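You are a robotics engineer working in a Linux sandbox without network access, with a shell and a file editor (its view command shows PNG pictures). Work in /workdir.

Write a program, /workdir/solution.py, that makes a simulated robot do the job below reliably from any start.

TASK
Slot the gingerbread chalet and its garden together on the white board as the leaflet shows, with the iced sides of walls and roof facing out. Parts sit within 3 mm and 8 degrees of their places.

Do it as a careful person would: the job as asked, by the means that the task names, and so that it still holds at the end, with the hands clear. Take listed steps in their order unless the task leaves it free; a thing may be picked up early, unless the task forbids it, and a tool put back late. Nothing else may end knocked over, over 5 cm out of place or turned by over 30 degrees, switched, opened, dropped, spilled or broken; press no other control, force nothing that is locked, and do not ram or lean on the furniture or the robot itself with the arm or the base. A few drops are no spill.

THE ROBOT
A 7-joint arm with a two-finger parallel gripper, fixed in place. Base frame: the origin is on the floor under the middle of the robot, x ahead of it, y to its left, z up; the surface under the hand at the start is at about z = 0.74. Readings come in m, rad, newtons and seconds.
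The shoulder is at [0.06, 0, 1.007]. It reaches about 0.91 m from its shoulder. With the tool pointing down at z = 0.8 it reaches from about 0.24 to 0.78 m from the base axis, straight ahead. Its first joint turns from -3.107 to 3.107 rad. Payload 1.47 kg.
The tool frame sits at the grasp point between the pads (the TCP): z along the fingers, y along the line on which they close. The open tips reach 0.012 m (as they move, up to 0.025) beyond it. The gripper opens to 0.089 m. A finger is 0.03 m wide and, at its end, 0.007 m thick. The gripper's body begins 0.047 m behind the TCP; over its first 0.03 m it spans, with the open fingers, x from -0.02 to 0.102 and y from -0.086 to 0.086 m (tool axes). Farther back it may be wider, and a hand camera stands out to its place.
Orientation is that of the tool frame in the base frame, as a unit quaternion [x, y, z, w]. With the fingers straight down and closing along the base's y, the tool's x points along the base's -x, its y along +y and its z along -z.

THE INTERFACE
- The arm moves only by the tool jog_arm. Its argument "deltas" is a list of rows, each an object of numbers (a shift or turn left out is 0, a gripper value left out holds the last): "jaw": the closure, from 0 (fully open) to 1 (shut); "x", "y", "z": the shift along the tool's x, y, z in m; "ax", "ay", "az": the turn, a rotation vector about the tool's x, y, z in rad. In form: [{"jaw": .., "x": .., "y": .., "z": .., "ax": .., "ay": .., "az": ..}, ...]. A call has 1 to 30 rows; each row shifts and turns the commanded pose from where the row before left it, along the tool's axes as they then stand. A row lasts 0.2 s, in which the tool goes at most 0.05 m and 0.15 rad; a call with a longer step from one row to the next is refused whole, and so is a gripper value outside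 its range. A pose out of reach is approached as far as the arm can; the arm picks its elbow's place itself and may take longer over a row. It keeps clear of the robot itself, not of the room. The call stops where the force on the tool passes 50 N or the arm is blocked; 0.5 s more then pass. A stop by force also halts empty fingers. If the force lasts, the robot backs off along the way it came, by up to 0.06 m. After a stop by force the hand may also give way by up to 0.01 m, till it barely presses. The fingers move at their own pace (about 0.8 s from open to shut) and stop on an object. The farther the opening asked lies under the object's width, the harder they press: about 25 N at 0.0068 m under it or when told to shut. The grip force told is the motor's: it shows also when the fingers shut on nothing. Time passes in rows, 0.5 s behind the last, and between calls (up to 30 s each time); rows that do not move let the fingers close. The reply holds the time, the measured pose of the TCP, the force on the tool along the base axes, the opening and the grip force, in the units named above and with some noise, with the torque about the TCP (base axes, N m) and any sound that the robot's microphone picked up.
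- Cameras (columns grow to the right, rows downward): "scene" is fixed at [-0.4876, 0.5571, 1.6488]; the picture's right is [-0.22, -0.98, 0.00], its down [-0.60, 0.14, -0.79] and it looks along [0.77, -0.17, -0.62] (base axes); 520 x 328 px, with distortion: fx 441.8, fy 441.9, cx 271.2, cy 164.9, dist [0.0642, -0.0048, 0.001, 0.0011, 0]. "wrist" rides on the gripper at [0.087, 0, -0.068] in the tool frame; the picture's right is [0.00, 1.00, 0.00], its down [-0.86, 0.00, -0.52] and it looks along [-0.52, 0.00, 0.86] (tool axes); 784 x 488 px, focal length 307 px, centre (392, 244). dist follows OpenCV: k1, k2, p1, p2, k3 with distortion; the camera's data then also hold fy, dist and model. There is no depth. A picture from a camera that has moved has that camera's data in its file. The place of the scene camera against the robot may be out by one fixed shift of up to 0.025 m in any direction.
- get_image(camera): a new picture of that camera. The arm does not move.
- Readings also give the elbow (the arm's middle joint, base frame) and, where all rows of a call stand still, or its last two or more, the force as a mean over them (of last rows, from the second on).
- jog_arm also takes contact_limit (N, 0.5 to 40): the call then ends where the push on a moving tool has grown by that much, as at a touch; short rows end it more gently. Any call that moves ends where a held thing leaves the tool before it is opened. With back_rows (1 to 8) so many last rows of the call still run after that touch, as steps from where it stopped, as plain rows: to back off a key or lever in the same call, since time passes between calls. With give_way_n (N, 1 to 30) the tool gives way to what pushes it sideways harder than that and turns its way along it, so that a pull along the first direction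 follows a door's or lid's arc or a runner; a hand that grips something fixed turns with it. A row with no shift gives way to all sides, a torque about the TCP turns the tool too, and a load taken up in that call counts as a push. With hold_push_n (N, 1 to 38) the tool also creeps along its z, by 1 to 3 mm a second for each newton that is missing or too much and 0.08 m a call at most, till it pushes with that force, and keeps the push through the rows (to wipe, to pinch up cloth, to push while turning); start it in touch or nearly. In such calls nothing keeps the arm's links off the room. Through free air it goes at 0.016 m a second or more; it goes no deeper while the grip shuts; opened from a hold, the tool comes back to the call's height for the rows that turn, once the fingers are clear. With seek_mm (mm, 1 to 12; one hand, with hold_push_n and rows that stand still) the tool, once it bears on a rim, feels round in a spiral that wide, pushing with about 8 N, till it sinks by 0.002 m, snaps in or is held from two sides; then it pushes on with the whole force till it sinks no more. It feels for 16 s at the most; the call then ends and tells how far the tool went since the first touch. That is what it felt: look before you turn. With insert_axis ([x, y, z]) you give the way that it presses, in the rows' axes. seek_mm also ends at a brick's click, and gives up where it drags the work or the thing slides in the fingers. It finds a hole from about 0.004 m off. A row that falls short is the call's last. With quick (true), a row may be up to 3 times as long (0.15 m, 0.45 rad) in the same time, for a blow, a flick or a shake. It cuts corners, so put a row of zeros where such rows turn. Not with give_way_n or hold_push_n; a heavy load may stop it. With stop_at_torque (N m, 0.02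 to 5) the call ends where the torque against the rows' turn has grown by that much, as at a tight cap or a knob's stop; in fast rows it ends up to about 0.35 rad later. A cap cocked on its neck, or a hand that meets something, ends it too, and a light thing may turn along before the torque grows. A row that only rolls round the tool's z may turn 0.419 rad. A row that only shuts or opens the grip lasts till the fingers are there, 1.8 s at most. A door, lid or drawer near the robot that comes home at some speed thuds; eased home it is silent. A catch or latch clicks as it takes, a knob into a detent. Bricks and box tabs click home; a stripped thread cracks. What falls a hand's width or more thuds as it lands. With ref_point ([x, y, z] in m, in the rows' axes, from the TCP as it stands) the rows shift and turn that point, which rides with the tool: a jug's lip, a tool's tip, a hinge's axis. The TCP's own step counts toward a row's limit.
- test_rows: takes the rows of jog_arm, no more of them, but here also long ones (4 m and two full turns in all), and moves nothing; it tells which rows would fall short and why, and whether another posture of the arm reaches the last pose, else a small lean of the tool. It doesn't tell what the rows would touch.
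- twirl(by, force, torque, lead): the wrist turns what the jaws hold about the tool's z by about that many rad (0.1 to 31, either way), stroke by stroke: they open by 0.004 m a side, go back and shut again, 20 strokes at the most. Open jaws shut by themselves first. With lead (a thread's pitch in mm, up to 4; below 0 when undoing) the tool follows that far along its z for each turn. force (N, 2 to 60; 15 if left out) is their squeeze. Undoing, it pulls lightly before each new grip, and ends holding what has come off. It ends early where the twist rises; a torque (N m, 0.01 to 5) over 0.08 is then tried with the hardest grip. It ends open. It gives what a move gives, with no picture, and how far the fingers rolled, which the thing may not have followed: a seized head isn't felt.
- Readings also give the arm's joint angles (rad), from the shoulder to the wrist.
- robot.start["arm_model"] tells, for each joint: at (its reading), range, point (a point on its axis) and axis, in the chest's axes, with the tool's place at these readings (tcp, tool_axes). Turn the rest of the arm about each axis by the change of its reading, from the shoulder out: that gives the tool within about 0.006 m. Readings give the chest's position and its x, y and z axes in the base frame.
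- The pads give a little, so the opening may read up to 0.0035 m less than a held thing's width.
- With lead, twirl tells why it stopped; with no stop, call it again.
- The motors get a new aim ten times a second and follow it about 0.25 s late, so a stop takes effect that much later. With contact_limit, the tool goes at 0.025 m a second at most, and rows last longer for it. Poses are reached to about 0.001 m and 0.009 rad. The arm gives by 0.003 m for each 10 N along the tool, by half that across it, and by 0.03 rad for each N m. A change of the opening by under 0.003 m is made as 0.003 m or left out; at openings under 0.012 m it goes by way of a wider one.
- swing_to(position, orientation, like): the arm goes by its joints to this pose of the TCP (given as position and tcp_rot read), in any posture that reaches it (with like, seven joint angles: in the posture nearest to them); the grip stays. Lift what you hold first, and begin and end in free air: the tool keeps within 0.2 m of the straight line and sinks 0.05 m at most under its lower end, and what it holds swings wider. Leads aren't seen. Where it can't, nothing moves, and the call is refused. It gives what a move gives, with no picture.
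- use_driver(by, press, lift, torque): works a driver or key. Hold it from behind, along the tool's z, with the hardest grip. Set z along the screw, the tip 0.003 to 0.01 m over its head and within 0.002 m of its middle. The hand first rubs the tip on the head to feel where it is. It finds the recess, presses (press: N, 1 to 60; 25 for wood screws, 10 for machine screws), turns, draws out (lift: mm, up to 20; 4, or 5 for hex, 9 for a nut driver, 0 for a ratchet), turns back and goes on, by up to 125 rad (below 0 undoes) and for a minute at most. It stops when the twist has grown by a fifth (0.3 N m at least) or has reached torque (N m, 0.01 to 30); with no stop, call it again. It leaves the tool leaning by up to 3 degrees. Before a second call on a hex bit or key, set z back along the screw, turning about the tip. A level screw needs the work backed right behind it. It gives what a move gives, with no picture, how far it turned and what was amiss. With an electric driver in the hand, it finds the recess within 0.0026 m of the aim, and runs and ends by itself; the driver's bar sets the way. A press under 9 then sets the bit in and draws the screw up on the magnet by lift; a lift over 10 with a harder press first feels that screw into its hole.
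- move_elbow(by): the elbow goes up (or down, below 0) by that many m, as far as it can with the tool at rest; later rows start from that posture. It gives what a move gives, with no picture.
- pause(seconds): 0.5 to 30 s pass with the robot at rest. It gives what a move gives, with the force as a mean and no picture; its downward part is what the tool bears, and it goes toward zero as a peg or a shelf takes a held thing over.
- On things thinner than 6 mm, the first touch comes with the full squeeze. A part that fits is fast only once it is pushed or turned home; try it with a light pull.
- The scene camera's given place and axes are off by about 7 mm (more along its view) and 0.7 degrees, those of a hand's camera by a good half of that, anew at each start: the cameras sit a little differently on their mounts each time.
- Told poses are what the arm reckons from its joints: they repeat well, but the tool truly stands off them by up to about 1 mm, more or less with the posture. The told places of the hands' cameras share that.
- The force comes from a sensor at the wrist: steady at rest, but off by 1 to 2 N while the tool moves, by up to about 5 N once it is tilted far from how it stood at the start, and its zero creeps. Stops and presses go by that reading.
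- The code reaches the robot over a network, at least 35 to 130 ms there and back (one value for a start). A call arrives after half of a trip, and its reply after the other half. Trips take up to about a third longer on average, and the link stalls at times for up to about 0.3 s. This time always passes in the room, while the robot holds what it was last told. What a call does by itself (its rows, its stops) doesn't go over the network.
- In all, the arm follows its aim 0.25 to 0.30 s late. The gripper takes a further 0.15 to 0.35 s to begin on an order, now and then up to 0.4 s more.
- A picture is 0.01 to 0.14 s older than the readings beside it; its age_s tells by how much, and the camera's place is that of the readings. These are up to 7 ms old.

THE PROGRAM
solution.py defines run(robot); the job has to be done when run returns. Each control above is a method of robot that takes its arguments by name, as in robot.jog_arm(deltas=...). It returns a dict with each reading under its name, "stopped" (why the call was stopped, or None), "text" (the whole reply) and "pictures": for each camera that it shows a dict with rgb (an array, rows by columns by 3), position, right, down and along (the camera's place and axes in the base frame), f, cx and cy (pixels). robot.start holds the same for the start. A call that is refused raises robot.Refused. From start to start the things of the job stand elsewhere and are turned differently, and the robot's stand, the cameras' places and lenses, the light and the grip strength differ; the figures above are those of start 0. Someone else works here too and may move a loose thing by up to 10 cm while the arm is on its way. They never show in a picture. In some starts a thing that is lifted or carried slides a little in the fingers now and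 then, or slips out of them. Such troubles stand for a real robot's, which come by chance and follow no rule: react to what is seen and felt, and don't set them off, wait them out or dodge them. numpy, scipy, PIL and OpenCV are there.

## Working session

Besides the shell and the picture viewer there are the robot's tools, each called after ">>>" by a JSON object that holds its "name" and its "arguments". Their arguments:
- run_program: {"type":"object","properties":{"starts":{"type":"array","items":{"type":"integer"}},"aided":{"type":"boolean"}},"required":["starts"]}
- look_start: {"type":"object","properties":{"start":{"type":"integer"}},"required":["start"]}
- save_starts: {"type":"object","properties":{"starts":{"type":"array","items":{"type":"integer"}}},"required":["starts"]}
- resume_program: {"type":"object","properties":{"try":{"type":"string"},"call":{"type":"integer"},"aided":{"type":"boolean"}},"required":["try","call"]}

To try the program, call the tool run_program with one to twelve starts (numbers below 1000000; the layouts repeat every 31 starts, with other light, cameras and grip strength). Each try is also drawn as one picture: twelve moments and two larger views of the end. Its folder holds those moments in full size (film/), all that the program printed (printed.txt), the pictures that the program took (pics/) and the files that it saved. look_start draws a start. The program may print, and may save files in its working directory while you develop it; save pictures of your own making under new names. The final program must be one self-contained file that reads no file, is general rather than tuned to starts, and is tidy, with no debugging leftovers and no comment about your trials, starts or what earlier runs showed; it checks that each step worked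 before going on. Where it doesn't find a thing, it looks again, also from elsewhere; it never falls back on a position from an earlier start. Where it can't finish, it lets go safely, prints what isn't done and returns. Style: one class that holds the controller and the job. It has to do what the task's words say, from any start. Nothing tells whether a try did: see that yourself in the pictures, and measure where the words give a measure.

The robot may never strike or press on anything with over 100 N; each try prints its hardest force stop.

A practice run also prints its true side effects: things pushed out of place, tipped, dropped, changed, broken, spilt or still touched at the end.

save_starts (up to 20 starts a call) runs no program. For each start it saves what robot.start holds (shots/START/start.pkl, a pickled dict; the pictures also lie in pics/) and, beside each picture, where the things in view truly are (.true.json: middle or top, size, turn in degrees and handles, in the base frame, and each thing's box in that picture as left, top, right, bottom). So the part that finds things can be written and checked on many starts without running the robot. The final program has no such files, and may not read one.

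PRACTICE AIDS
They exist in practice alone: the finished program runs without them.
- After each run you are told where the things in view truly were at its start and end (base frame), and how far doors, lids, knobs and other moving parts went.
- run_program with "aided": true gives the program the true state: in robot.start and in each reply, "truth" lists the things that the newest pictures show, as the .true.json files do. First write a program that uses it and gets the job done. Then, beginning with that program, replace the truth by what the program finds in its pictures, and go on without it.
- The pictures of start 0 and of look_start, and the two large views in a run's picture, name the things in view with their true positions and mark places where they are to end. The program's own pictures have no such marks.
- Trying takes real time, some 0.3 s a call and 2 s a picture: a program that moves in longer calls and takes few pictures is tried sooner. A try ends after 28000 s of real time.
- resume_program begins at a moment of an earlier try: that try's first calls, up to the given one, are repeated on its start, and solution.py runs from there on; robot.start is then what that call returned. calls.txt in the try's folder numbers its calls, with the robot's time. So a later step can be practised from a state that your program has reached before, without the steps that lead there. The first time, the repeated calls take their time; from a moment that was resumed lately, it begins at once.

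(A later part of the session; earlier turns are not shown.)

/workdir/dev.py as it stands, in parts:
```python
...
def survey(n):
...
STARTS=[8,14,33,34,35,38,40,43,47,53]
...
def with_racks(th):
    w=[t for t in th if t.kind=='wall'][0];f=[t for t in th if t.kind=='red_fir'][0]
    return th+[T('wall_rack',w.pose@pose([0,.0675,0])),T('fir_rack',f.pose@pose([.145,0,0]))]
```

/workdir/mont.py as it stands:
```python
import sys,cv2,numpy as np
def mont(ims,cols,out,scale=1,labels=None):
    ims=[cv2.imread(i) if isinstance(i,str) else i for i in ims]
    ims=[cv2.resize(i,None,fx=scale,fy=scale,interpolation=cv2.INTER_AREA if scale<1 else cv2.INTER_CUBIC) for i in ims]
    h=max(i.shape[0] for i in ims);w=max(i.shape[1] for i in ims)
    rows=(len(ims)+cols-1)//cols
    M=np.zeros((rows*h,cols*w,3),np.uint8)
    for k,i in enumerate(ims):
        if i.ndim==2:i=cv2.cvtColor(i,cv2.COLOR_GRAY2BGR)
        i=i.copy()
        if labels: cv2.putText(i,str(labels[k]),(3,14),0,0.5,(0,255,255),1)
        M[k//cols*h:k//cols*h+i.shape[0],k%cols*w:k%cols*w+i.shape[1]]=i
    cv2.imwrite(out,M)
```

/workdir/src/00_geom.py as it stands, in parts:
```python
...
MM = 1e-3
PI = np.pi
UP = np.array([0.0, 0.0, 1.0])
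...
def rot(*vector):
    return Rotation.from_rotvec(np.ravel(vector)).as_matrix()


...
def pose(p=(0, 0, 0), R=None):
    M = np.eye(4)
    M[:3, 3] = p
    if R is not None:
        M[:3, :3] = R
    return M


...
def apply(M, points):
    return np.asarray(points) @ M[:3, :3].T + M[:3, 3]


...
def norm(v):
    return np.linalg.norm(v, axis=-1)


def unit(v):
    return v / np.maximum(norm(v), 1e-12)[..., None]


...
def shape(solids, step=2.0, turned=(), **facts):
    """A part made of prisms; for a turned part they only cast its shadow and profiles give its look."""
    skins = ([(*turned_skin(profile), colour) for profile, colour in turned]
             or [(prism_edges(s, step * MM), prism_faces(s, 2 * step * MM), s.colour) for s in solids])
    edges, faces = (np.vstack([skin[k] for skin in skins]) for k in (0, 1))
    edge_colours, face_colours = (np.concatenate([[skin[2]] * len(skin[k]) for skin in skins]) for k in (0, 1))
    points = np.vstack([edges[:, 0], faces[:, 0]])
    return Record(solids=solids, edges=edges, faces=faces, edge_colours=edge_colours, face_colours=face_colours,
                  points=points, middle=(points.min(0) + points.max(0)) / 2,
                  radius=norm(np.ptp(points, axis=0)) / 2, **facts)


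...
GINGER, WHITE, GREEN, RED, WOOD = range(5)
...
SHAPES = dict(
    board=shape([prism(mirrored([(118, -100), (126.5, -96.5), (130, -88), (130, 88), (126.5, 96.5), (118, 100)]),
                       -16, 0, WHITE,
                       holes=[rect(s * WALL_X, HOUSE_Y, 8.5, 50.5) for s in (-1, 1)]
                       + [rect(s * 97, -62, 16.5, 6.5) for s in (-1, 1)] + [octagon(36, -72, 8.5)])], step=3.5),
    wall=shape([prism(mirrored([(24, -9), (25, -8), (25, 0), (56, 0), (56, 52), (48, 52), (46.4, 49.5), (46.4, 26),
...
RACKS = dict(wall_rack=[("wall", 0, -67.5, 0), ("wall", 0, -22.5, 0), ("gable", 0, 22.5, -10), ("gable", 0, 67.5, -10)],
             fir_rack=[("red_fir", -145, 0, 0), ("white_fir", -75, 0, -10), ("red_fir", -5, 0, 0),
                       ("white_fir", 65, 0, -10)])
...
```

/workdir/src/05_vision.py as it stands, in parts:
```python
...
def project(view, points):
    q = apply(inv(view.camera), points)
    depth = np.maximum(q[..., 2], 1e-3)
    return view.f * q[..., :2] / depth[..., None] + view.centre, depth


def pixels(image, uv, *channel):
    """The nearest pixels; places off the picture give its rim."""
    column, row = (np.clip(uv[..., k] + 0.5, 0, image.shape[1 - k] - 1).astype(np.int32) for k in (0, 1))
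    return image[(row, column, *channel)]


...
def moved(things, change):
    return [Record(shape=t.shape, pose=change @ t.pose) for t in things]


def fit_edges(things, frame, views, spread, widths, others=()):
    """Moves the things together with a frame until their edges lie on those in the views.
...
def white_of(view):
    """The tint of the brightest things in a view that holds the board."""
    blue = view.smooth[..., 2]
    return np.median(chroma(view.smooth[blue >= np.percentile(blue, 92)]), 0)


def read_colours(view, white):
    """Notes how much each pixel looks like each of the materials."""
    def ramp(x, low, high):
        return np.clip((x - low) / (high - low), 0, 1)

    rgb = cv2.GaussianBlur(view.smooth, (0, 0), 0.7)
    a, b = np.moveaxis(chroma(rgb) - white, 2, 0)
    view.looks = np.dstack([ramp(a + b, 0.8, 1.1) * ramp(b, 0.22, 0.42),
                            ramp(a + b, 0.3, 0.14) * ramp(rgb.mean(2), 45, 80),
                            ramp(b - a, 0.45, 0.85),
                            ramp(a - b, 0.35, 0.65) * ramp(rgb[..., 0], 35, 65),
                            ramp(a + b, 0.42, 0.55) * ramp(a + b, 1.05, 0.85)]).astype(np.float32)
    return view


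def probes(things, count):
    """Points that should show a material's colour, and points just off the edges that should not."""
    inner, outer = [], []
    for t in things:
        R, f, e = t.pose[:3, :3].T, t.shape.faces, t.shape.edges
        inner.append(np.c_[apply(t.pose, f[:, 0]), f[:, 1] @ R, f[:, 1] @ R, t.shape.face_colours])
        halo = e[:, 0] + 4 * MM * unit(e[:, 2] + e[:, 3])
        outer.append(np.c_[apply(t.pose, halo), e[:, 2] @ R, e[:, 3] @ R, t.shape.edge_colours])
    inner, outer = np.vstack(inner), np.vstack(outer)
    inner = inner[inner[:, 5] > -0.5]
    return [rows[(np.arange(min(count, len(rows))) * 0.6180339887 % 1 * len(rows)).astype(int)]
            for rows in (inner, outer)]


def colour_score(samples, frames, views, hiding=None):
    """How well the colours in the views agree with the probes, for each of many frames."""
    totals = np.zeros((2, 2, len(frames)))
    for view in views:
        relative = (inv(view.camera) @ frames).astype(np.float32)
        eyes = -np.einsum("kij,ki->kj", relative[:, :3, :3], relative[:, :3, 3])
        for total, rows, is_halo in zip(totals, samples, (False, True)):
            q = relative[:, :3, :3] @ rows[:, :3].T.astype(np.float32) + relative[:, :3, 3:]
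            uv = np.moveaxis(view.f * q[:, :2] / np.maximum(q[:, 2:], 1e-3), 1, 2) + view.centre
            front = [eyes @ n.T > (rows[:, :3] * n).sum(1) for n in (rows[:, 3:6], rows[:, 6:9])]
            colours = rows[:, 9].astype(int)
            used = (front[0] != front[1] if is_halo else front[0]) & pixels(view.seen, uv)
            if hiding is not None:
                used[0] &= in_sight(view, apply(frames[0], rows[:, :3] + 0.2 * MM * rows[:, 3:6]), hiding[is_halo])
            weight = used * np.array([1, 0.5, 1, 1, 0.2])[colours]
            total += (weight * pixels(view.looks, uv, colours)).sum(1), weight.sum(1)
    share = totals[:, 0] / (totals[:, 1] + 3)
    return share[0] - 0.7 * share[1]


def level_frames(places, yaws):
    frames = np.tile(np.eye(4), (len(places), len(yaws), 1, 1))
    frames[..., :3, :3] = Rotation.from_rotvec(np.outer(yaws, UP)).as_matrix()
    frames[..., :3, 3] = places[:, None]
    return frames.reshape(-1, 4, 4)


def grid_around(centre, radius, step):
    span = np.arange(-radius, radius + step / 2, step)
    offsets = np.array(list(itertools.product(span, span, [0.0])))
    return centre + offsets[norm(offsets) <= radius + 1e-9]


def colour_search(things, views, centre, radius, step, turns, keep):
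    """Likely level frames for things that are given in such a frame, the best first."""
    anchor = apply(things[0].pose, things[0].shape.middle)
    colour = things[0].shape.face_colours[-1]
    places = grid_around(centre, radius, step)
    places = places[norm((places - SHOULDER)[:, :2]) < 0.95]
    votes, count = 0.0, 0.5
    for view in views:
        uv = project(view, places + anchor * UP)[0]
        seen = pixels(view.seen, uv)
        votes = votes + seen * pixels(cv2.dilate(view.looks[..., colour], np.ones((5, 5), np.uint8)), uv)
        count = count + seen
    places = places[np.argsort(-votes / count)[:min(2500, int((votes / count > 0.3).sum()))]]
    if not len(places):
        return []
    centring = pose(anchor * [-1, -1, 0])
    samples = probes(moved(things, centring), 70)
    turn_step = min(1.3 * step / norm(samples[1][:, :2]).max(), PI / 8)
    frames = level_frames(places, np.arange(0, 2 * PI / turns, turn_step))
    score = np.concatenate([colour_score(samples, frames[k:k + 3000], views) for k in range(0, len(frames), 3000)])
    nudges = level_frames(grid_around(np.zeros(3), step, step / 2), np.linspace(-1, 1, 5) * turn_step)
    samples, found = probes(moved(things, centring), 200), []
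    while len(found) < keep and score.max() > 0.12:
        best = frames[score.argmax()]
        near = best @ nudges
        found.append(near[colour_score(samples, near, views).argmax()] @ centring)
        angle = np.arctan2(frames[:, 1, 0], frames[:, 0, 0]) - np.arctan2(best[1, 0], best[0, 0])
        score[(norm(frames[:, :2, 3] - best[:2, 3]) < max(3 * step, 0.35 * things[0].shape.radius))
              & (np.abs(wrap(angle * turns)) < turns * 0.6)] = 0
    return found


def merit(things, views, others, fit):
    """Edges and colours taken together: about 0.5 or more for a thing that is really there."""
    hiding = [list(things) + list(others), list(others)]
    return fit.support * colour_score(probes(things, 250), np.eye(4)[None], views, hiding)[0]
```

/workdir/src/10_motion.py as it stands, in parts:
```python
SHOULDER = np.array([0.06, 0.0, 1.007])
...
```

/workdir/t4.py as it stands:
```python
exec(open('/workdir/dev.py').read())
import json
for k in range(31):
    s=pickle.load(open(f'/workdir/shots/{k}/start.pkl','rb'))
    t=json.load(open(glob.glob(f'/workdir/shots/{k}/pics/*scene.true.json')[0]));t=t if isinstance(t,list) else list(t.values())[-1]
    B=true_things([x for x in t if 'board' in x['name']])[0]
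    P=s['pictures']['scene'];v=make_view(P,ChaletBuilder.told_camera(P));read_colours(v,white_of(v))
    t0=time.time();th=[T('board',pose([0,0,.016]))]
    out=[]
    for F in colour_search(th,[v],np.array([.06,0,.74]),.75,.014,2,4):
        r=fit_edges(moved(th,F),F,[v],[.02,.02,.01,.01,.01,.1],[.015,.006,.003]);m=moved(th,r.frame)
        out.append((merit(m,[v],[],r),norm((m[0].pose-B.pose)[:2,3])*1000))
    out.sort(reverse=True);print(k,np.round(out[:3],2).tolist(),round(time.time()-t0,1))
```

View /workdir/v/a.png

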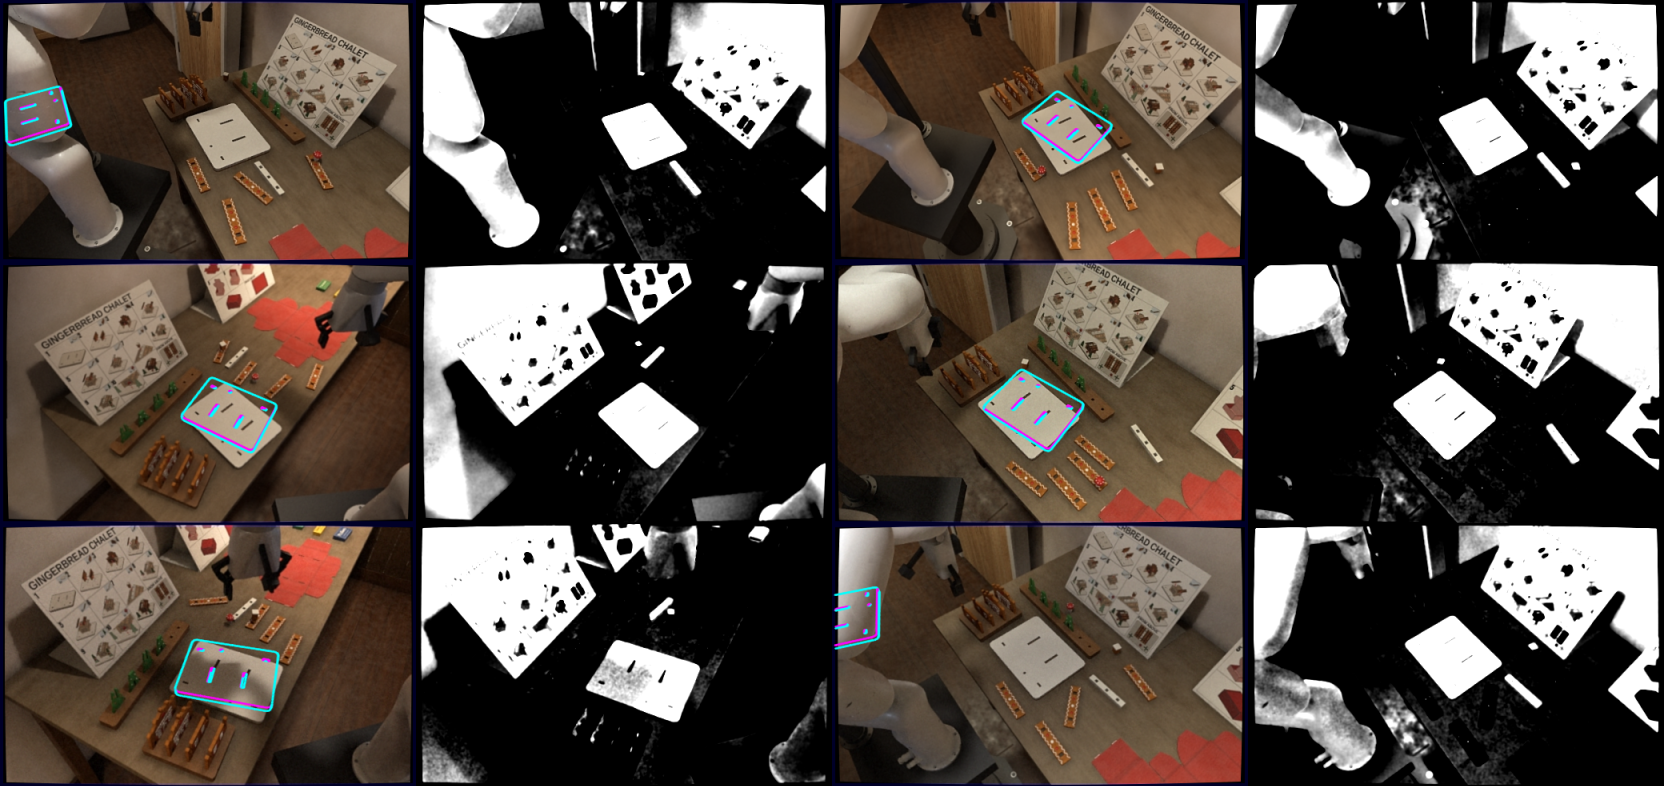

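```bash
cd /workdir && python3 - <<'E'
s=open('/workdir/src/05_vision.py').read()
s=s.replace('def probes(things, count):','def probes(things, count, margin):')
s=s.replace('''        R, f, e = t.pose[:3, :3].T, t.shape.faces, t.shape.edges
''','''        R, f, e = t.pose[:3, :3].T, t.shape.faces, t.shape.edges[t.shape.outer]
''').replace("e[:, 0] + 4 * MM * unit","e[:, 0] + margin * unit").replace("e[:, 3] @ R, t.shape.edge_colours])","e[:, 3] @ R, t.shape.edge_colours[t.shape.outer]])")
s=s.replace("probes(moved(things, centring), 70)","probes(moved(things, centring), 70, 1.3 * step)").replace("probes(moved(things, centring), 200), []","probes(moved(things, centring), 200, step), []")
s=s.replace('''    return fit.support * colour_score(probes(things, 250), np.eye(4)[None], views, hiding)[0]''','''    margin = 3.5 * np.median([project(v, things[0].pose[:3, 3])[1] / v.f for v in views])
    return fit.support * colour_score(probes(things, 250, max(margin, 3 * MM)), np.eye(4)[None], views, hiding)[0]''')
open('/workdir/src/05_vision.py','w').write(s)
s=open('/workdir/src/00_geom.py').read()
s=s.replace('''    return Record(solids=solids, edges=edges,''','''    outward = unit(edges[:, 2] + edges[:, 3])
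    outer = (points @ outward.T).max(0) - (edges[:, 0] * outward).sum(1) < 2.5 * MM
    return Record(solids=solids, outer=outer, edges=edges,''')
open('/workdir/src/00_geom.py','w').write(s)
E
python3 t4.py | awk '{printf "%s %s %s %s %s| ",$1,$2,$3,$4,$5}'
```

```text
0 [[0.67, 14.61], [0.32, 31.51],| 1 [[0.75, 8.65], [0.34, 848.38],| 2 [[0.63, 6.5], [0.16, 40.7],| 3 [[0.55, 13.33], [0.11, 16.23],| 4 [[0.74, 11.51], [0.12, 531.33],| 5 [[0.63, 25.44], [0.21, 29.53],| 6 [[0.73, 5.82], [0.3, 702.96],| 7 [[0.84, 5.58], [0.25, 37.52],| 8 [[0.75, 12.82], [0.14, 30.06],| 9 [[0.69, 20.06], [0.13, 25.52],| 10 [[0.66, 10.21], [0.26, 39.11],| 11 [[0.54, 1.23], [0.22, 20.66],| 12 [[0.83, 20.34], [0.15, 22.12],| 13 [[0.74, 16.04], [0.19, 523.57],| 14 [[0.69, 15.41], [0.1, 8.47],| 15 [[0.56, 12.96], [0.14, 39.79],| 16 [[0.58, 5.54], [0.27, 42.77],| 17 [[0.71, 15.25], [0.24, 53.29],| 18 [[0.75, 20.7], [0.27, 34.6],| 19 [[0.66, 14.92], [0.22, 11.7],| 20 [[0.58, 7.0], [0.27, 53.18],| 21 [[0.62, 5.75], [0.2, 54.68],| 22 [[0.65, 5.33], [0.3, 555.68],| 23 [[0.73, 12.15], [0.31, 23.83],| 24 [[0.7, 2.18], [0.09, 3.46],| 25 [[0.87, 18.39], [0.16, 12.23],| 26 [[0.55, 10.62], [0.21, 48.72],| 27 [[0.74, 18.2], [0.18, 609.17],| 28 [[0.65, 11.34], [0.14, 643.14],| 29 [[0.69, 9.73], [0.25, 7.7],| 30 [[0.74, 5.95], [0.38, 12.62],| 
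```

```bash
cd /workdir && cat >> src/05_vision.py <<'E'


def thing_of(kind, M):
    return Record(kind=kind, shape=SHAPES[kind], pose=M)


def resting(kind, R=np.eye(3)):
    """The part turned like that, with its middle over the origin and its lowest point at height zero."""
    shift = -R @ SHAPES[kind].middle
    shift[2] = -(SHAPES[kind].points @ R[2]).min()
    return thing_of(kind, pose(shift, R))


def detect(layout, views, centre, radius, others, keep, loose_height=1.5 * MM):
    """Where the things of the layout, which keep together, may stand: (merit, frame), the best first."""
    step = np.clip(layout[0].shape.radius / 9, 4 * MM, 12 * MM)
    turns = 2 if layout[0].kind in ("plank", "beam") else 1
    if layout[0].kind in ("chimney", "toadstool") and layout[0].pose[2, 2] > 0.99:
        turns = 4 if layout[0].kind == "chimney" else 16
    found = []
    for frame in colour_search(layout, views, centre, radius, step, turns, keep):
        things = moved(layout, frame)
        fit = fit_edges(things, frame, views, [step, step, loose_height, 0.004, 0.004, 0.1],
                        [step, step / 2, 1.5 * MM], others)
        found.append((merit(moved(things, fit.change), views, others, fit), fit.frame))
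    return sorted(found, key=lambda entry: -entry[0])
E
cat > t5.py <<'E'
exec(open('/workdir/dev.py').read())
LY=dict(chimney=np.radians(87),toadstool=np.radians(73))
for n in STARTS:
    d,th,V=survey(n);th=with_racks(th);w=white_of(V[0]);[read_colours(v,w) for v in V]
    known=[th[0]];c=np.r_[th[0].pose[:2,3],th[0].pose[2,3]-.016];line=f'{n} '
    def rep(name,found,lay,k=3):
        s=name+':'
        for m,F in found[:k]:
            t=moved(lay,F)[0];e=min(norm(apply(t.pose,t.shape.middle)-x.centre) for x in th[:16] if x.kind==lay[0].kind)
            s+=f' {m:.2f}/{e*1000:.0f}'
        return s+f' [{time.time()-t0:.1f}s] '
    for rack in RACKS:
        t0=time.time();lay=[thing_of(k,pose(np.array([x,y,z+22])*MM)) for k,x,y,z in RACKS[rack]]+[thing_of(rack,pose([0,0,.022]))]
        f=detect(lay,V,c,.6,known,4);line+=rep(rack,f,lay,2);known+=moved(lay,f[0][1])
    for kind,k in (('plank',4),('beam',1)):
        t0=time.time();lay=[resting(kind)];f=detect(lay,V,c,.65,known,k+5);line+=rep(kind,f,lay,k+2)
        for m,F in f[:k]: known+=moved(lay,F)
    line+='\n    '
    for kind in LY:
        for a in (0,LY[kind]):
            t0=time.time();lay=[resting(kind,rot(0,a,0))];f=detect(lay,V,c+[0,0,.003],.65,known,6,6*MM);line+=rep(kind[:4]+('L' if a else 'S'),f,lay,3)
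    print(line,[t.tilt for t in th[14:16]])
E
python3 t5.py
```

```text
8 wall_rack: 0.71/2 0.32/10 [4.8s] fir_rack: 0.77/2 0.43/3 [3.9s] plank: 0.40/2 0.40/1 0.39/2 0.31/1 0.21/17 0.21/28 [1.3s] beam: 0.37/416 0.33/390 0.31/360 [1.7s] 
    chimS: 0.15/84 0.10/375 0.08/404 [0.8s] chimL: 0.37/134 0.34/100 0.31/88 [2.3s] toadS: 0.02/78 0.01/140 0.00/143 [0.4s] toadL: 0.17/197 0.03/166 0.02/165 [1.8s]  [0, 73]
14 wall_rack: 0.76/1 0.40/10 [3.8s] fir_rack: 0.68/2 0.39/1 [3.5s] plank: 0.47/1 0.39/1 0.37/1 0.37/0 0.01/500 0.00/525 [1.2s] beam: 0.76/2 0.28/286 0.26/67 [2.0s] 
    chimS: 0.14/321 0.12/400 0.10/326 [0.7s] chimL: 0.21/437 0.01/321 0.00/306 [2.2s] toadS: 0.18/338 0.11/562 0.05/589 [0.4s] toadL: 0.23/622 0.15/350 0.14/350 [1.9s]  [0, 0]
33 wall_rack: 0.51/1 0.25/90 [3.7s] fir_rack: 0.75/1 0.44/5 [5.1s] plank: 0.34/1 0.33/2 0.31/1 0.31/1 0.15/27 0.09/50 [1.2s] beam: 0.90/1 0.58/9 0.52/18 [2.2s] 
    chimS: 0.16/96 0.10/538 0.02/475 [0.9s] chimL: 0.33/127 0.27/62 0.26/59 [2.7s] toadS: 0.03/373 0.03/402 0.01/439 [0.4s] toadL: 0.12/264 0.11/331 0.07/334 [2.3s]  [0, 0]
34 wall_rack: 0.66/1 0.25/16 [7.2s] fir_rack: 0.82/1 0.50/1 [6.6s] plank: 0.44/1 0.41/1 0.41/1 0.34/1 0.21/29 0.21/29 [2.1s] beam: 0.71/1 0.31/335 0.29/324 [2.6s] 
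    chimS: 0.20/11 0.19/74 0.18/88 [0.9s] chimL: 0.59/1 0.36/111 0.32/65 [2.8s] toadS: 0.23/587 0.15/543 0.15/475 [0.4s] toadL: 0.06/596 0.00/591 0.00/603 [2.4s]  [86, 0]
35 wall_rack: 0.59/1 0.26/89 [5.8s] fir_rack: 0.81/2 0.48/5 [6.3s] plank: 0.44/1 0.41/2 0.38/2 0.34/1 0.22/28 0.20/29 [1.7s] beam: 0.82/2 0.33/258 0.30/131 [2.7s] 
    chimS: 0.22/124 0.19/107 0.17/80 [1.0s] chimL: 0.54/2 0.32/133 0.28/4 [2.9s] toadS: 0.23/447 0.19/413 0.09/283 [0.5s] toadL: 0.16/111 0.13/200 0.11/94 [2.6s]  [86, 0]
38 wall_rack: 0.56/1 0.30/90 [6.2s] fir_rack: 0.81/3 0.48/3 [7.0s] plank: 0.43/2 0.41/1 0.41/2 0.36/1 0.16/56 0.01/543 [1.9s] beam: 0.31/334 0.30/378 0.30/413 [3.2s] 
    chimS: 0.20/7 0.13/100 0.07/74 [1.1s] chimL: 0.48/1 0.30/342 0.10/82 [3.3s] toadS: 0.55/1 0.09/281 0.09/282 [0.5s] toadL: 0.14/189 0.12/126 0.11/188 [2.5s]  [86, 0]
40 wall_rack: 0.62/0 0.26/91 [5.4s] fir_rack: 0.85/1 0.53/1 [6.9s] plank: 0.46/1 0.43/1 0.42/0 0.40/0 0.26/10 0.24/28 [1.8s] beam: 0.68/1 0.34/468 0.33/189 [3.0s] 
    chimS: 0.23/286 0.21/248 0.21/352 [1.2s] chimL: 0.38/268 0.37/230 0.35/324 [3.2s] toadS: 0.13/308 0.12/314 0.04/150 [0.5s] toadL: 0.17/230 0.12/127 0.11/129 [2.8s]  [0, 73]
43 wall_rack: 0.70/1 0.28/17 [6.4s] fir_rack: 0.76/1 0.48/1 [5.5s] plank: 0.51/1 0.43/1 0.39/1 0.38/1 0.23/28 0.00/544 [1.9s] beam: 0.72/1 0.46/190 0.40/222 [2.9s] 
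    chimS: 0.69/1 0.13/323 0.12/275 [1.1s] chimL: 0.37/550 0.00/283 -0.00/327 [3.5s] toadS: 0.66/1 0.12/365 0.05/371 [0.6s] toadL: 0.15/350 0.15/123 0.13/126 [2.8s]  [0, 0]
47 wall_rack: 0.47/1 0.24/90 [4.0s] fir_rack: 0.74/1 0.73/1 [5.9s] plank: 0.36/0 0.29/1 0.24/1 0.23/1 0.05/459 0.00/485 [1.3s] beam: 0.72/1 0.41/236 0.33/263 [2.9s] 
    chimS: 0.04/575 0.01/533 0.01/548 [1.1s] chimL: 0.02/579 0.00/551 0.00/531 [3.2s] toadS: 0.07/255 0.06/455 0.03/280 [0.5s] toadL: 0.15/300 0.12/414 0.10/188 [2.9s]  [0, 0]
53 wall_rack: 0.62/0 0.22/1 [5.5s] fir_rack: 0.69/1 0.49/3 [5.1s] plank: 0.40/1 0.39/0 0.37/1 0.32/0 0.15/27 0.00/506 [1.7s] beam: 0.68/1 0.32/207 0.32/186 [3.0s] 
    chimS: 0.22/52 0.22/138 0.19/136 [1.2s] chimL: 0.27/12 0.25/50 0.24/136 [3.4s] toadS: 0.22/302 0.13/345 0.10/277 [0.5s] toadL: 0.19/318 0.14/273 0.12/285 [2.7s]  [86, 0]
```

```bash
cd /workdir && python3 - <<'E'
s=open('/workdir/src/05_vision.py').read()
s=s.replace('''ramp(a + b, 1.05, 0.85)]).astype(np.float32)
    return view
''','''ramp(a + b, 1.05, 0.85)]).astype(np.float32)
    view.looks[~view.seen] = -1
    return view


def discounting(view, things):
    """The view with no say on a colour wherever one of the things accounts for that colour."""
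    looks = view.looks.copy()
    for thing in things:
        uv, depth = project(view, apply(thing.pose, thing.shape.edges[:, 0]))
        if depth.min() > 0.02:
            covered = cv2.fillConvexPoly(np.zeros(looks.shape[:2], np.uint8), cv2.convexHull(uv.astype(np.int32)), 1)
            covered = cv2.dilate(covered, np.ones((4, 4), np.uint8)) > 0
            for colour in set(thing.shape.face_colours):
                looks[covered, colour] = -1
    return Record(**dict(vars(view), looks=looks))
''')
s=s.replace('''            used = (front[0] != front[1] if is_halo else front[0]) & pixels(view.seen, uv)
''','''            value = pixels(view.looks, uv, colours)
            used = (front[0] != front[1] if is_halo else front[0]) & (value >= 0)
''').replace("(weight * pixels(view.looks, uv, colours)).sum(1)","(weight * value).sum(1)")
s=s.replace("share = totals[:, 0] / (totals[:, 1] + 3)","share = totals[:, 0] / (totals[:, 1] + [[0.05 * len(samples[0])], [1]])")
i=s.index('def grid_around');j=s.index('    if not len(places)')
s=s[:i]+'''def grid_around(centre, radius, step):
    span = np.arange(-radius, radius + step / 2, step)
    return centre + np.stack(np.meshgrid(span, span, [0.0]), -1)[:, :, 0]


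def seeds(thing, views, centre, radius, step):
    """Places over which the views show a patch of the thing's colours that is not much wider than the thing."""
    places = grid_around(centre, radius, step)
    points = apply(thing.pose, thing.shape.points)
    lift = UP * (points[:, 2].max() - min(np.ptp(points[:, 2]) / 2, 8 * MM))
    wide = int((np.sort(np.ptp(points, axis=0))[1] * 1.4 + 12 * MM) / step) | 1
    votes, count = 0.0, 0.5
    for view in views:
        value = pixels(view.looks, project(view, places + lift)[0])[..., list(set(thing.shape.face_colours))]
        patch = cv2.morphologyEx(np.maximum(value, 0), cv2.MORPH_TOPHAT, np.ones((wide, wide), np.uint8))
        votes = votes + cv2.blur(np.atleast_3d(patch).max(2), (3, 3))
        count = count + (value >= 0).all(2)
    share = (votes / count * (norm((places - SHOULDER)[..., :2]) < 0.95) * (norm(places - centre) < radius)).ravel()
    return places.reshape(-1, 3)[np.argsort(-share)[:min(2000, int((share > 0.2).sum()))]]


def colour_search(things, views, centre, radius, step, turns, keep):
    """Likely level frames for things that are given in such a frame, the best first."""
    anchor = apply(things[0].pose, things[0].shape.middle)
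    places = seeds(things[0], views, centre, radius, step)
'''+s[j:]
s=s.replace("grid_around(np.zeros(3), step, step / 2), np","grid_around(np.zeros(3), step, step / 2).reshape(-1, 3), np")
s=s.replace('''    found = []
    for frame in colour_search''','''    views, found = [discounting(view, others) for view in views], []
    for frame in colour_search''')
open('/workdir/src/05_vision.py','w').write(s)
E
sed -i 's/radians(87)/radians(86)/' t5.py; python3 t5.py
```

```text
8 wall_rack: 0.68/2 0.30/10 [2.8s] fir_rack: 0.75/2 0.42/3 [3.9s] plank: 0.40/1 0.40/2 0.39/2 0.25/8 0.24/18 0.21/17 [1.0s] beam: 0.34/416 0.32/230 0.29/360 [1.2s] 
    chimS: 0.58/1 0.58/1 0.15/9 [1.0s] chimL: 0.20/22 0.13/28 0.11/14 [2.3s] toadS: 0.19/760 0.18/782 0.11/127 [0.5s] toadL: 0.54/3 0.23/789 0.16/51 [1.9s]  [0, 73]
14 wall_rack: 0.73/1 0.38/10 [2.8s] fir_rack: 0.65/2 0.37/1 [2.8s] plank: 0.47/1 0.39/1 0.36/1 0.36/0 0.26/27 0.19/28 [1.0s] beam: 0.73/2 0.24/98 0.22/293 [1.1s] 
    chimS: 0.70/1 0.55/1 0.40/3 [0.9s] chimL: 0.20/1 0.14/9 0.11/7 [2.3s] toadS: 0.16/337 0.15/644 0.12/649 [0.5s] toadL: 0.14/660 0.14/635 0.13/653 [1.8s]  [0, 0]
33 wall_rack: 0.49/1 0.24/90 [2.4s] fir_rack: 0.74/1 0.43/2 [5.8s] plank: 0.33/1 0.33/2 0.31/1 0.31/1 0.18/28 0.15/27 [1.1s] beam: 0.87/1 0.56/9 0.50/18 [1.2s] 
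    chimS: 0.46/1 0.19/4 0.18/467 [1.0s] chimL: 0.07/3 0.07/2 0.05/209 [2.6s] toadS: 0.49/1 0.11/456 0.07/479 [0.6s] toadL: 0.21/478 0.15/336 0.09/303 [2.1s]  [0, 0]
34 wall_rack: 0.64/1 0.24/16 [3.5s] fir_rack: 0.81/1 0.49/1 [5.9s] plank: 0.44/1 0.41/1 0.40/1 0.34/1 0.23/26 0.23/27 [1.1s] beam: 0.69/1 0.30/335 0.26/313 [1.3s] 
    chimS: 0.19/13 0.16/14 0.14/14 [1.1s] chimL: 0.59/1 0.24/5 0.23/9 [2.4s] toadS: 0.14/477 0.13/543 0.07/470 [0.6s] toadL: 0.09/501 0.03/594 0.01/564 [1.9s]  [86, 0]
35 wall_rack: 0.58/1 0.25/89 [2.8s] fir_rack: 0.79/2 0.40/6 [5.8s] plank: 0.43/1 0.40/2 0.38/2 0.34/1 0.22/28 0.20/29 [0.9s] beam: 0.79/2 0.28/223 0.27/292 [1.2s] 
    chimS: 0.18/13 0.17/12 0.15/12 [0.9s] chimL: 0.53/2 0.27/4 0.22/3 [2.3s] toadS: 0.42/1 0.21/446 0.15/185 [0.6s] toadL: 0.18/450 0.17/451 0.15/450 [2.0s]  [86, 0]
38 wall_rack: 0.54/1 0.29/90 [2.3s] fir_rack: 0.79/3 0.46/3 [5.3s] plank: 0.43/2 0.40/1 0.40/2 0.36/1 0.22/11 0.22/18 [1.0s] beam: 0.46/9 0.29/334 0.28/413 [1.2s] 
    chimS: 0.20/7 0.19/9 0.09/190 [1.1s] chimL: 0.55/1 0.33/3 0.30/4 [2.6s] toadS: 0.53/1 0.15/487 0.05/367 [0.6s] toadL: 0.21/558 0.16/187 0.15/192 [2.1s]  [86, 0]
40 wall_rack: 0.60/0 0.25/91 [2.7s] fir_rack: 0.83/1 0.51/1 [5.7s] plank: 0.45/1 0.42/1 0.41/0 0.40/0 0.24/19 0.24/28 [1.1s] beam: 0.66/1 0.32/468 0.32/189 [1.3s] 
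    chimS: 0.58/1 0.58/1 0.11/234 [1.0s] chimL: 0.10/5 0.08/5 0.08/5 [2.6s] toadS: 0.13/308 0.12/310 0.12/297 [0.6s] toadL: 0.19/508 0.15/457 0.15/455 [1.9s]  [0, 73]
43 wall_rack: 0.68/1 0.27/17 [2.8s] fir_rack: 0.74/1 0.47/1 [4.0s] plank: 0.50/1 0.42/1 0.38/1 0.38/1 0.30/27 0.25/27 [1.1s] beam: 0.70/1 0.43/190 0.37/222 [1.2s] 
    chimS: 0.66/1 0.65/1 0.12/178 [0.9s] chimL: 0.20/1 0.11/8 0.11/9 [2.4s] toadS: 0.65/1 0.16/398 0.14/361 [0.6s] toadL: 0.16/377 0.12/390 0.11/788 [2.2s]  [0, 0]
47 wall_rack: 0.46/1 0.23/90 [2.3s] fir_rack: 0.71/1 0.42/1 [5.3s] plank: 0.35/0 0.28/1 0.24/1 0.23/1 0.22/18 0.20/28 [1.0s] beam: 0.70/1 0.38/236 0.32/28 [1.2s] 
    chimS: 0.54/1 0.53/1 0.13/13 [1.0s] chimL: 0.13/38 0.05/37 0.04/17 [2.5s] toadS: 0.48/1 0.10/411 0.06/408 [0.6s] toadL: 0.20/409 0.13/178 0.11/176 [2.2s]  [0, 0]
53 wall_rack: 0.60/0 0.21/1 [3.4s] fir_rack: 0.67/1 0.67/1 [4.9s] plank: 0.39/1 0.38/0 0.37/1 0.32/0 0.22/8 0.18/28 [1.1s] beam: 0.65/1 0.31/207 0.30/479 [1.3s] 
    chimS: 0.17/10 0.15/14 0.10/15 [0.9s] chimL: 0.30/6 0.28/12 0.24/15 [2.5s] toadS: 0.20/303 0.11/345 0.10/295 [0.6s] toadL: 0.16/319 0.12/284 0.10/316 [2.2s]  [86, 0]
```

```bash
cd /workdir && cat > t6.py <<'E'
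exec(open('/workdir/dev.py').read())
ims=[]
for n,k in ((8,9),(38,9),(14,15),(34,15),(53,15),(40,15),(53,14)):
    d,th,V=survey(n);th=with_racks(th);w=white_of(V[0]);[read_colours(v,w) for v in V];t=th[k]
    oth=[x for x in th if x is not t];W=[discounting(v,oth) for v in V]
    lay=[resting(t.kind,rot(0,np.radians(t.tilt),0))];step=np.clip(lay[0].shape.radius / 9, 4 * MM, 12 * MM)
    c=np.r_[th[0].pose[:2,3],th[0].pose[2,3]-.016]
    S=seeds(lay[0],W,c,.65,step);dd=norm((S-t.centre)[:,:2])
    fr=level_frames(np.r_[t.centre[:2],c[2]][None],np.arange(0,2*PI,.1));sc=colour_score(probes(lay,70,1.3*step),fr,W)
    F=colour_search(lay,W,c,.65,step,1,6)
    print(n,t.kind,len(S),'nearest seed',round(dd.min()*1000,1),'rank',dd.argmin(),'true score',sc.max().round(2),'cands',colour_score(probes(lay,70,1.3*step),np.array(F),W),[int(norm((f[:3,3]-t.centre)[:2])*1000) for f in F])
    vs=[v for v in V if pixels(v.seen,project(v,t.centre)[0])][:4]
    for v in vs+[vs[-1]]*(4-len(vs)):
        u=tuple(map(float,project(v,t.centre)[0]))
        a=cv2.getRectSubPix(v.rgb[...,::-1].copy(),(100,100),u);L=np.clip(v.looks[...,[1,0,3]]*255,0,255).astype(np.uint8)
        ims+=[a,cv2.getRectSubPix(L,(100,100),u)]
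mont(ims,8,'v/a.png',2)
E
python3 t6.py
```

```text
8 beam 987 nearest seed 1.2 rank 200 true score 0.6 cands [0.68 0.7  0.67 0.67 0.68 0.7 ] [464, 7, 364, 417, 317, 261]
38 beam 1001 nearest seed 2.9 rank 42 true score 0.68 cands [0.74 0.7  0.67 0.69 0.69 0.69] [5, 290, 338, 410, 372, 322]
14 toadstool 2000 nearest seed 0.5 rank 12 true score 0.6 cands [0.74 0.69 0.59 0.58 0.71 0.72] [650, 593, 646, 594, 652, 652]
34 toadstool 2000 nearest seed 1.5 rank 25 true score 0.66 cands [0.78 0.26 0.29 0.59 0.78 0.71] [553, 553, 548, 532, 551, 547]
53 toadstool 2000 nearest seed 0.9 rank 5 true score 0.55 cands [0.5  0.73 0.73 0.7  0.53 0.68] [291, 347, 346, 347, 305, 338]
40 toadstool 2000 nearest seed 2.4 rank 763 true score 0.54 cands [0.46 0.63 0.73 0.61 0.59 0.65] [213, 516, 453, 2, 801, 454]
53 chimney 2000 nearest seed 1.9 rank 611 true score 0.46 cands [0.63 0.52 0.52 0.57 0.47 0.57] [11, 5, 11, 7, 7, 9]
```

View /workdir/v/a.png

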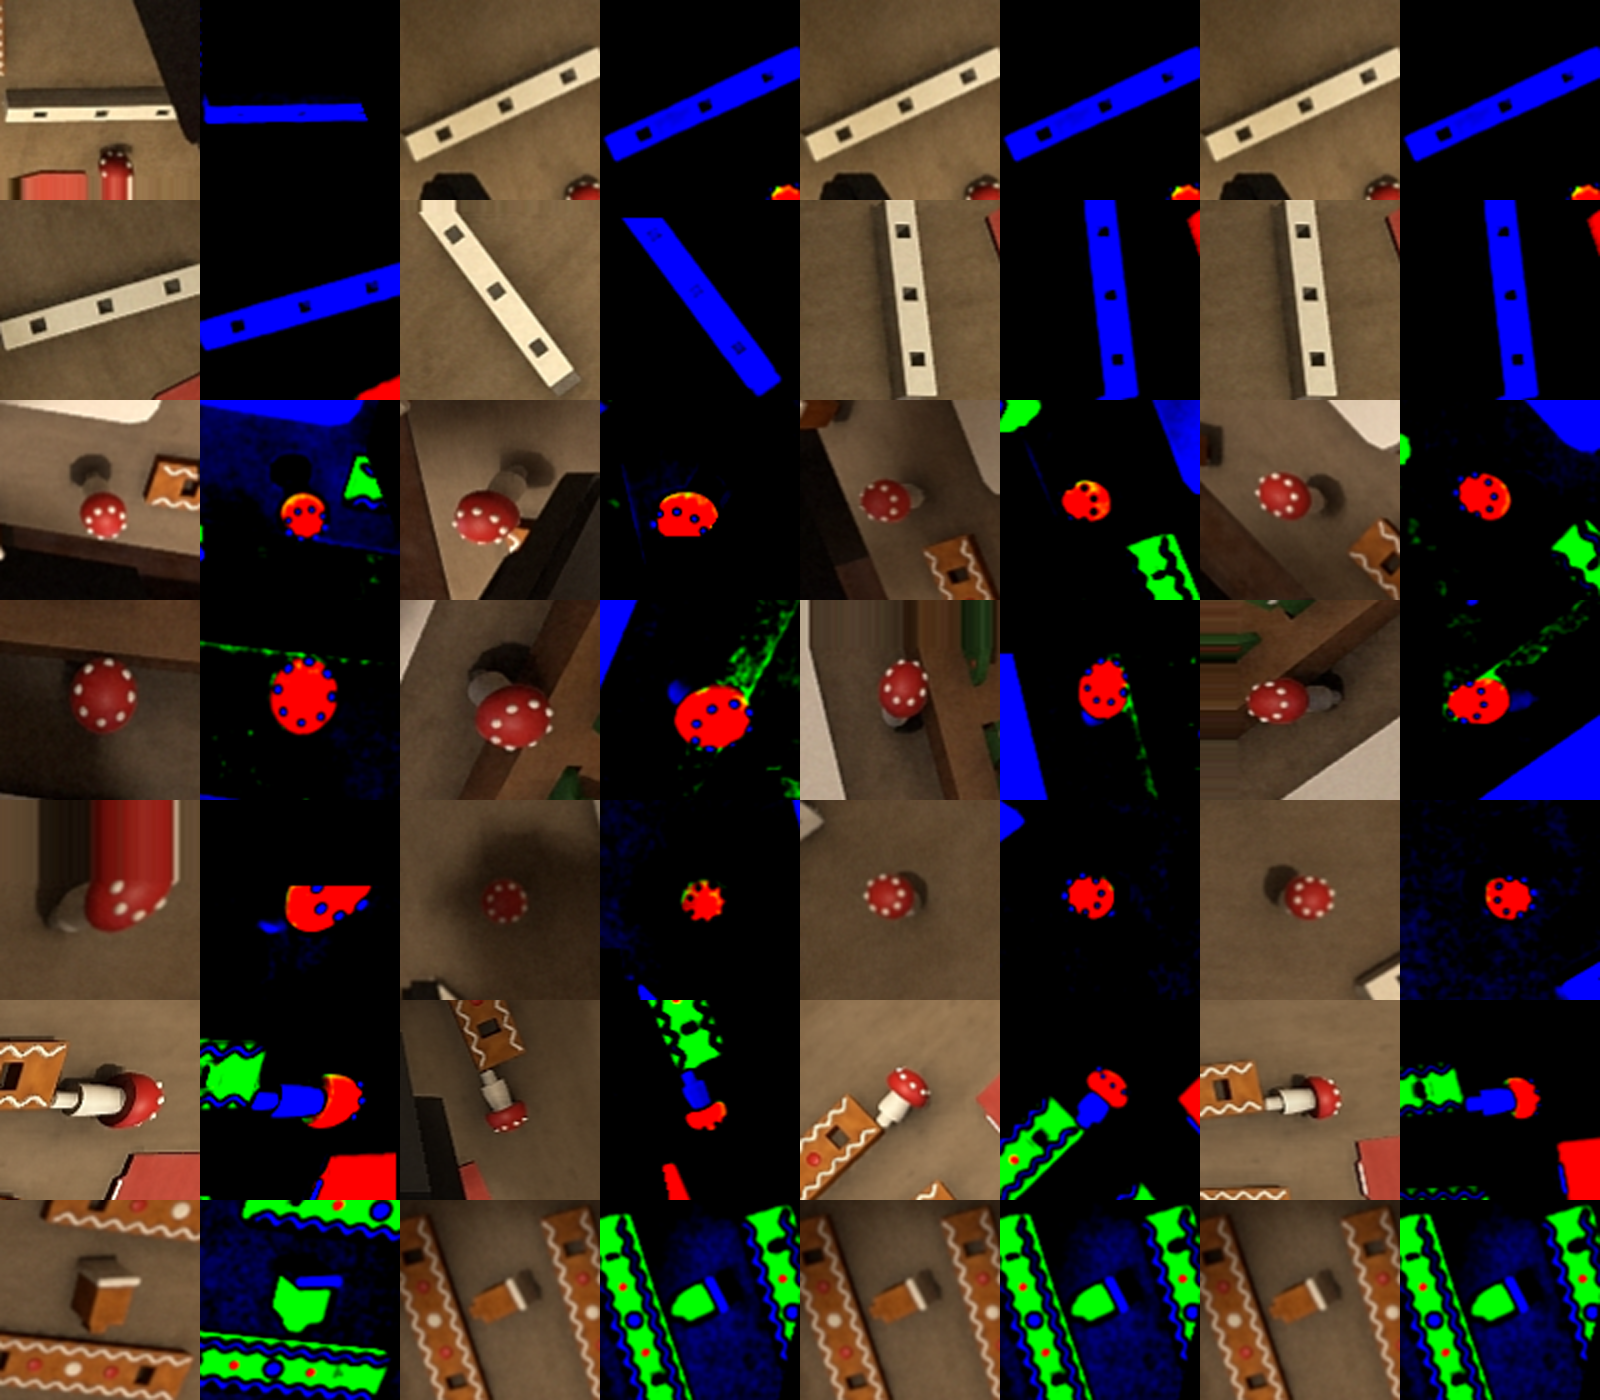

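```bash
cd /workdir && python3 - <<'E'
s=open('/workdir/src/05_vision.py').read()
s=s.replace('''    share = totals[:, 0] / (totals[:, 1] + [[0.05 * len(samples[0])], [1]])
    return share[0] - 0.7 * share[1]''','''    (shown, inner), (spilt, outer) = totals
    doubt = 0.08 * len(samples[0])
    return shown / (inner + doubt) - (spilt + 0.25 * doubt) / (outer + 0.5 * doubt)''')
s=s.replace("[..., list(set(thing.shape.face_colours))]","[..., colours]").replace("    votes, count = 0.0, 0.5\n","    colours = [RED] if RED in thing.shape.face_colours else list(set(thing.shape.face_colours))\n    votes, count = 0.0, 0.5\n")
s=s.replace("turns * 0.6)","turns * 0.5)")
open('/workdir/src/05_vision.py','w').write(s)
s=open('/workdir/t5.py').read()
s=s.replace("known,k+5)","known,12)").replace("known,6,6*MM)","known,16 if a else 8,6*MM)").replace("""        for m,F in found[:k]:
            t=moved(lay,F)[0];""","""        L=[]
        for m,F in found:
            t=moved(lay,F)[0];p=apply(t.pose,t.shape.middle)
            if len(L)>=k or (len(lay)==1 and any(norm(p-q)<.035 for q in L)): continue
            L.append(p);rep.out=rep.out+[F] if len(L)>1 else [F]
            """).replace("for m,F in f[:k]: known","for F in rep.out[:k]: known")
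open('/workdir/t5.py','w').write(s)
E
python3 t5.py | sed 's/wall_rack/W/;s/fir_rack/F/;s/ \[[0-9.]*s\]//g'
```

```text
8 W: 0.63/2 0.24/10 F: 0.71/2 0.39/3 plank: 0.39/1 0.38/2 0.38/2 0.23/8 0.18/28 beam: 0.46/2 0.24/416 0.22/230 
    chimS: 0.51/1 0.06/440 chimL: 0.14/22 0.07/471 0.06/341 toadS: 0.09/62 0.08/148 0.05/126 toadL: 0.13/197 0.11/14 0.10/157  [0, 73]
14 W: 0.68/1 0.68/1 F: 0.60/2 0.32/1 plank: 0.45/1 0.38/1 0.35/1 0.33/1 beam: 0.69/2 0.17/90 0.15/281 
    chimS: 0.68/1 0.01/424 0.00/385 chimL: 0.20/1 toadS: 0.53/1 0.12/337 0.09/644 toadL: 0.16/621 0.13/350 0.12/616  [0, 0]
33 W: 0.46/1 0.15/45 F: 0.71/1 0.40/2 plank: 0.32/1 0.32/2 0.30/1 0.29/1 0.08/50 beam: 0.83/1 0.35/41 0.22/139 
    chimS: 0.45/1 0.12/467 0.10/513 chimL: 0.08/3 0.06/351 0.03/209 toadS: 0.44/1 0.04/408 0.04/479 toadL: 0.14/338 0.10/396 0.10/307  [0, 0]
34 W: 0.59/1 0.21/16 F: 0.78/1 0.46/1 plank: 0.42/1 0.40/1 0.39/1 0.31/1 0.14/36 0.14/70 beam: 0.66/1 0.23/335 0.18/168 
    chimS: 0.16/11 chimL: 0.57/1 toadS: 0.63/1 0.09/542 0.08/477 toadL: 0.14/493 0.12/412 0.11/538  [86, 0]
35 W: 0.54/1 0.22/12 F: 0.77/2 0.33/72 plank: 0.41/1 0.39/2 0.36/2 0.33/1 0.12/49 beam: 0.75/2 0.29/44 0.21/277 
    chimS: 0.21/10 -0.01/921 chimL: 0.50/2 toadS: 0.36/1 0.04/418 0.04/417 toadL: 0.15/119 0.12/13 0.11/452  [86, 0]
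38 W: 0.51/1 0.24/90 F: 0.76/3 0.43/3 plank: 0.42/2 0.39/1 0.39/2 0.34/1 0.14/56 beam: 0.57/2 0.22/302 0.21/334 
    chimS: 0.23/4 0.02/192 chimL: 0.52/2 toadS: 0.45/1 0.10/487 0.04/281 toadL: 0.10/121 0.09/183 0.09/188  [86, 0]
40 W: 0.57/0 0.21/13 F: 0.80/1 0.48/1 plank: 0.44/1 0.41/1 0.40/0 0.38/0 beam: 0.63/1 0.24/189 0.23/468 
    chimS: 0.56/1 0.02/228 0.00/275 chimL: 0.13/10 0.02/261 toadS: 0.15/10 0.08/310 0.03/339 toadL: 0.47/1 0.12/228 0.12/67  [0, 73]
43 W: 0.63/1 0.23/17 F: 0.71/1 0.43/1 plank: 0.48/1 0.41/1 0.37/1 0.37/1 beam: 0.67/1 0.34/190 0.28/222 
    chimS: 0.62/1 0.11/193 chimL: 0.19/1 0.05/170 toadS: 0.57/1 0.09/398 0.08/361 toadL: 0.21/10 0.13/123 0.12/100  [0, 0]
47 W: 0.43/1 0.19/90 F: 0.68/1 0.40/1 plank: 0.33/0 0.28/1 0.23/1 0.22/1 beam: 0.68/1 0.27/239 0.22/270 
    chimS: 0.50/1 0.06/543 chimL: 0.11/39 0.08/160 0.03/165 toadS: 0.42/1 0.06/411 0.03/255 toadL: 0.17/11 0.12/280 0.10/178  [0, 0]
53 W: 0.55/0 0.18/1 F: 0.64/1 0.32/1 plank: 0.37/1 0.37/0 0.35/1 0.31/0 0.06/50 beam: 0.61/1 0.24/241 0.23/207 
    chimS: 0.14/10 chimL: 0.38/1 toadS: 0.42/1 0.11/302 0.09/340 toadL: 0.13/323 0.10/285 0.09/319  [86, 0]
```

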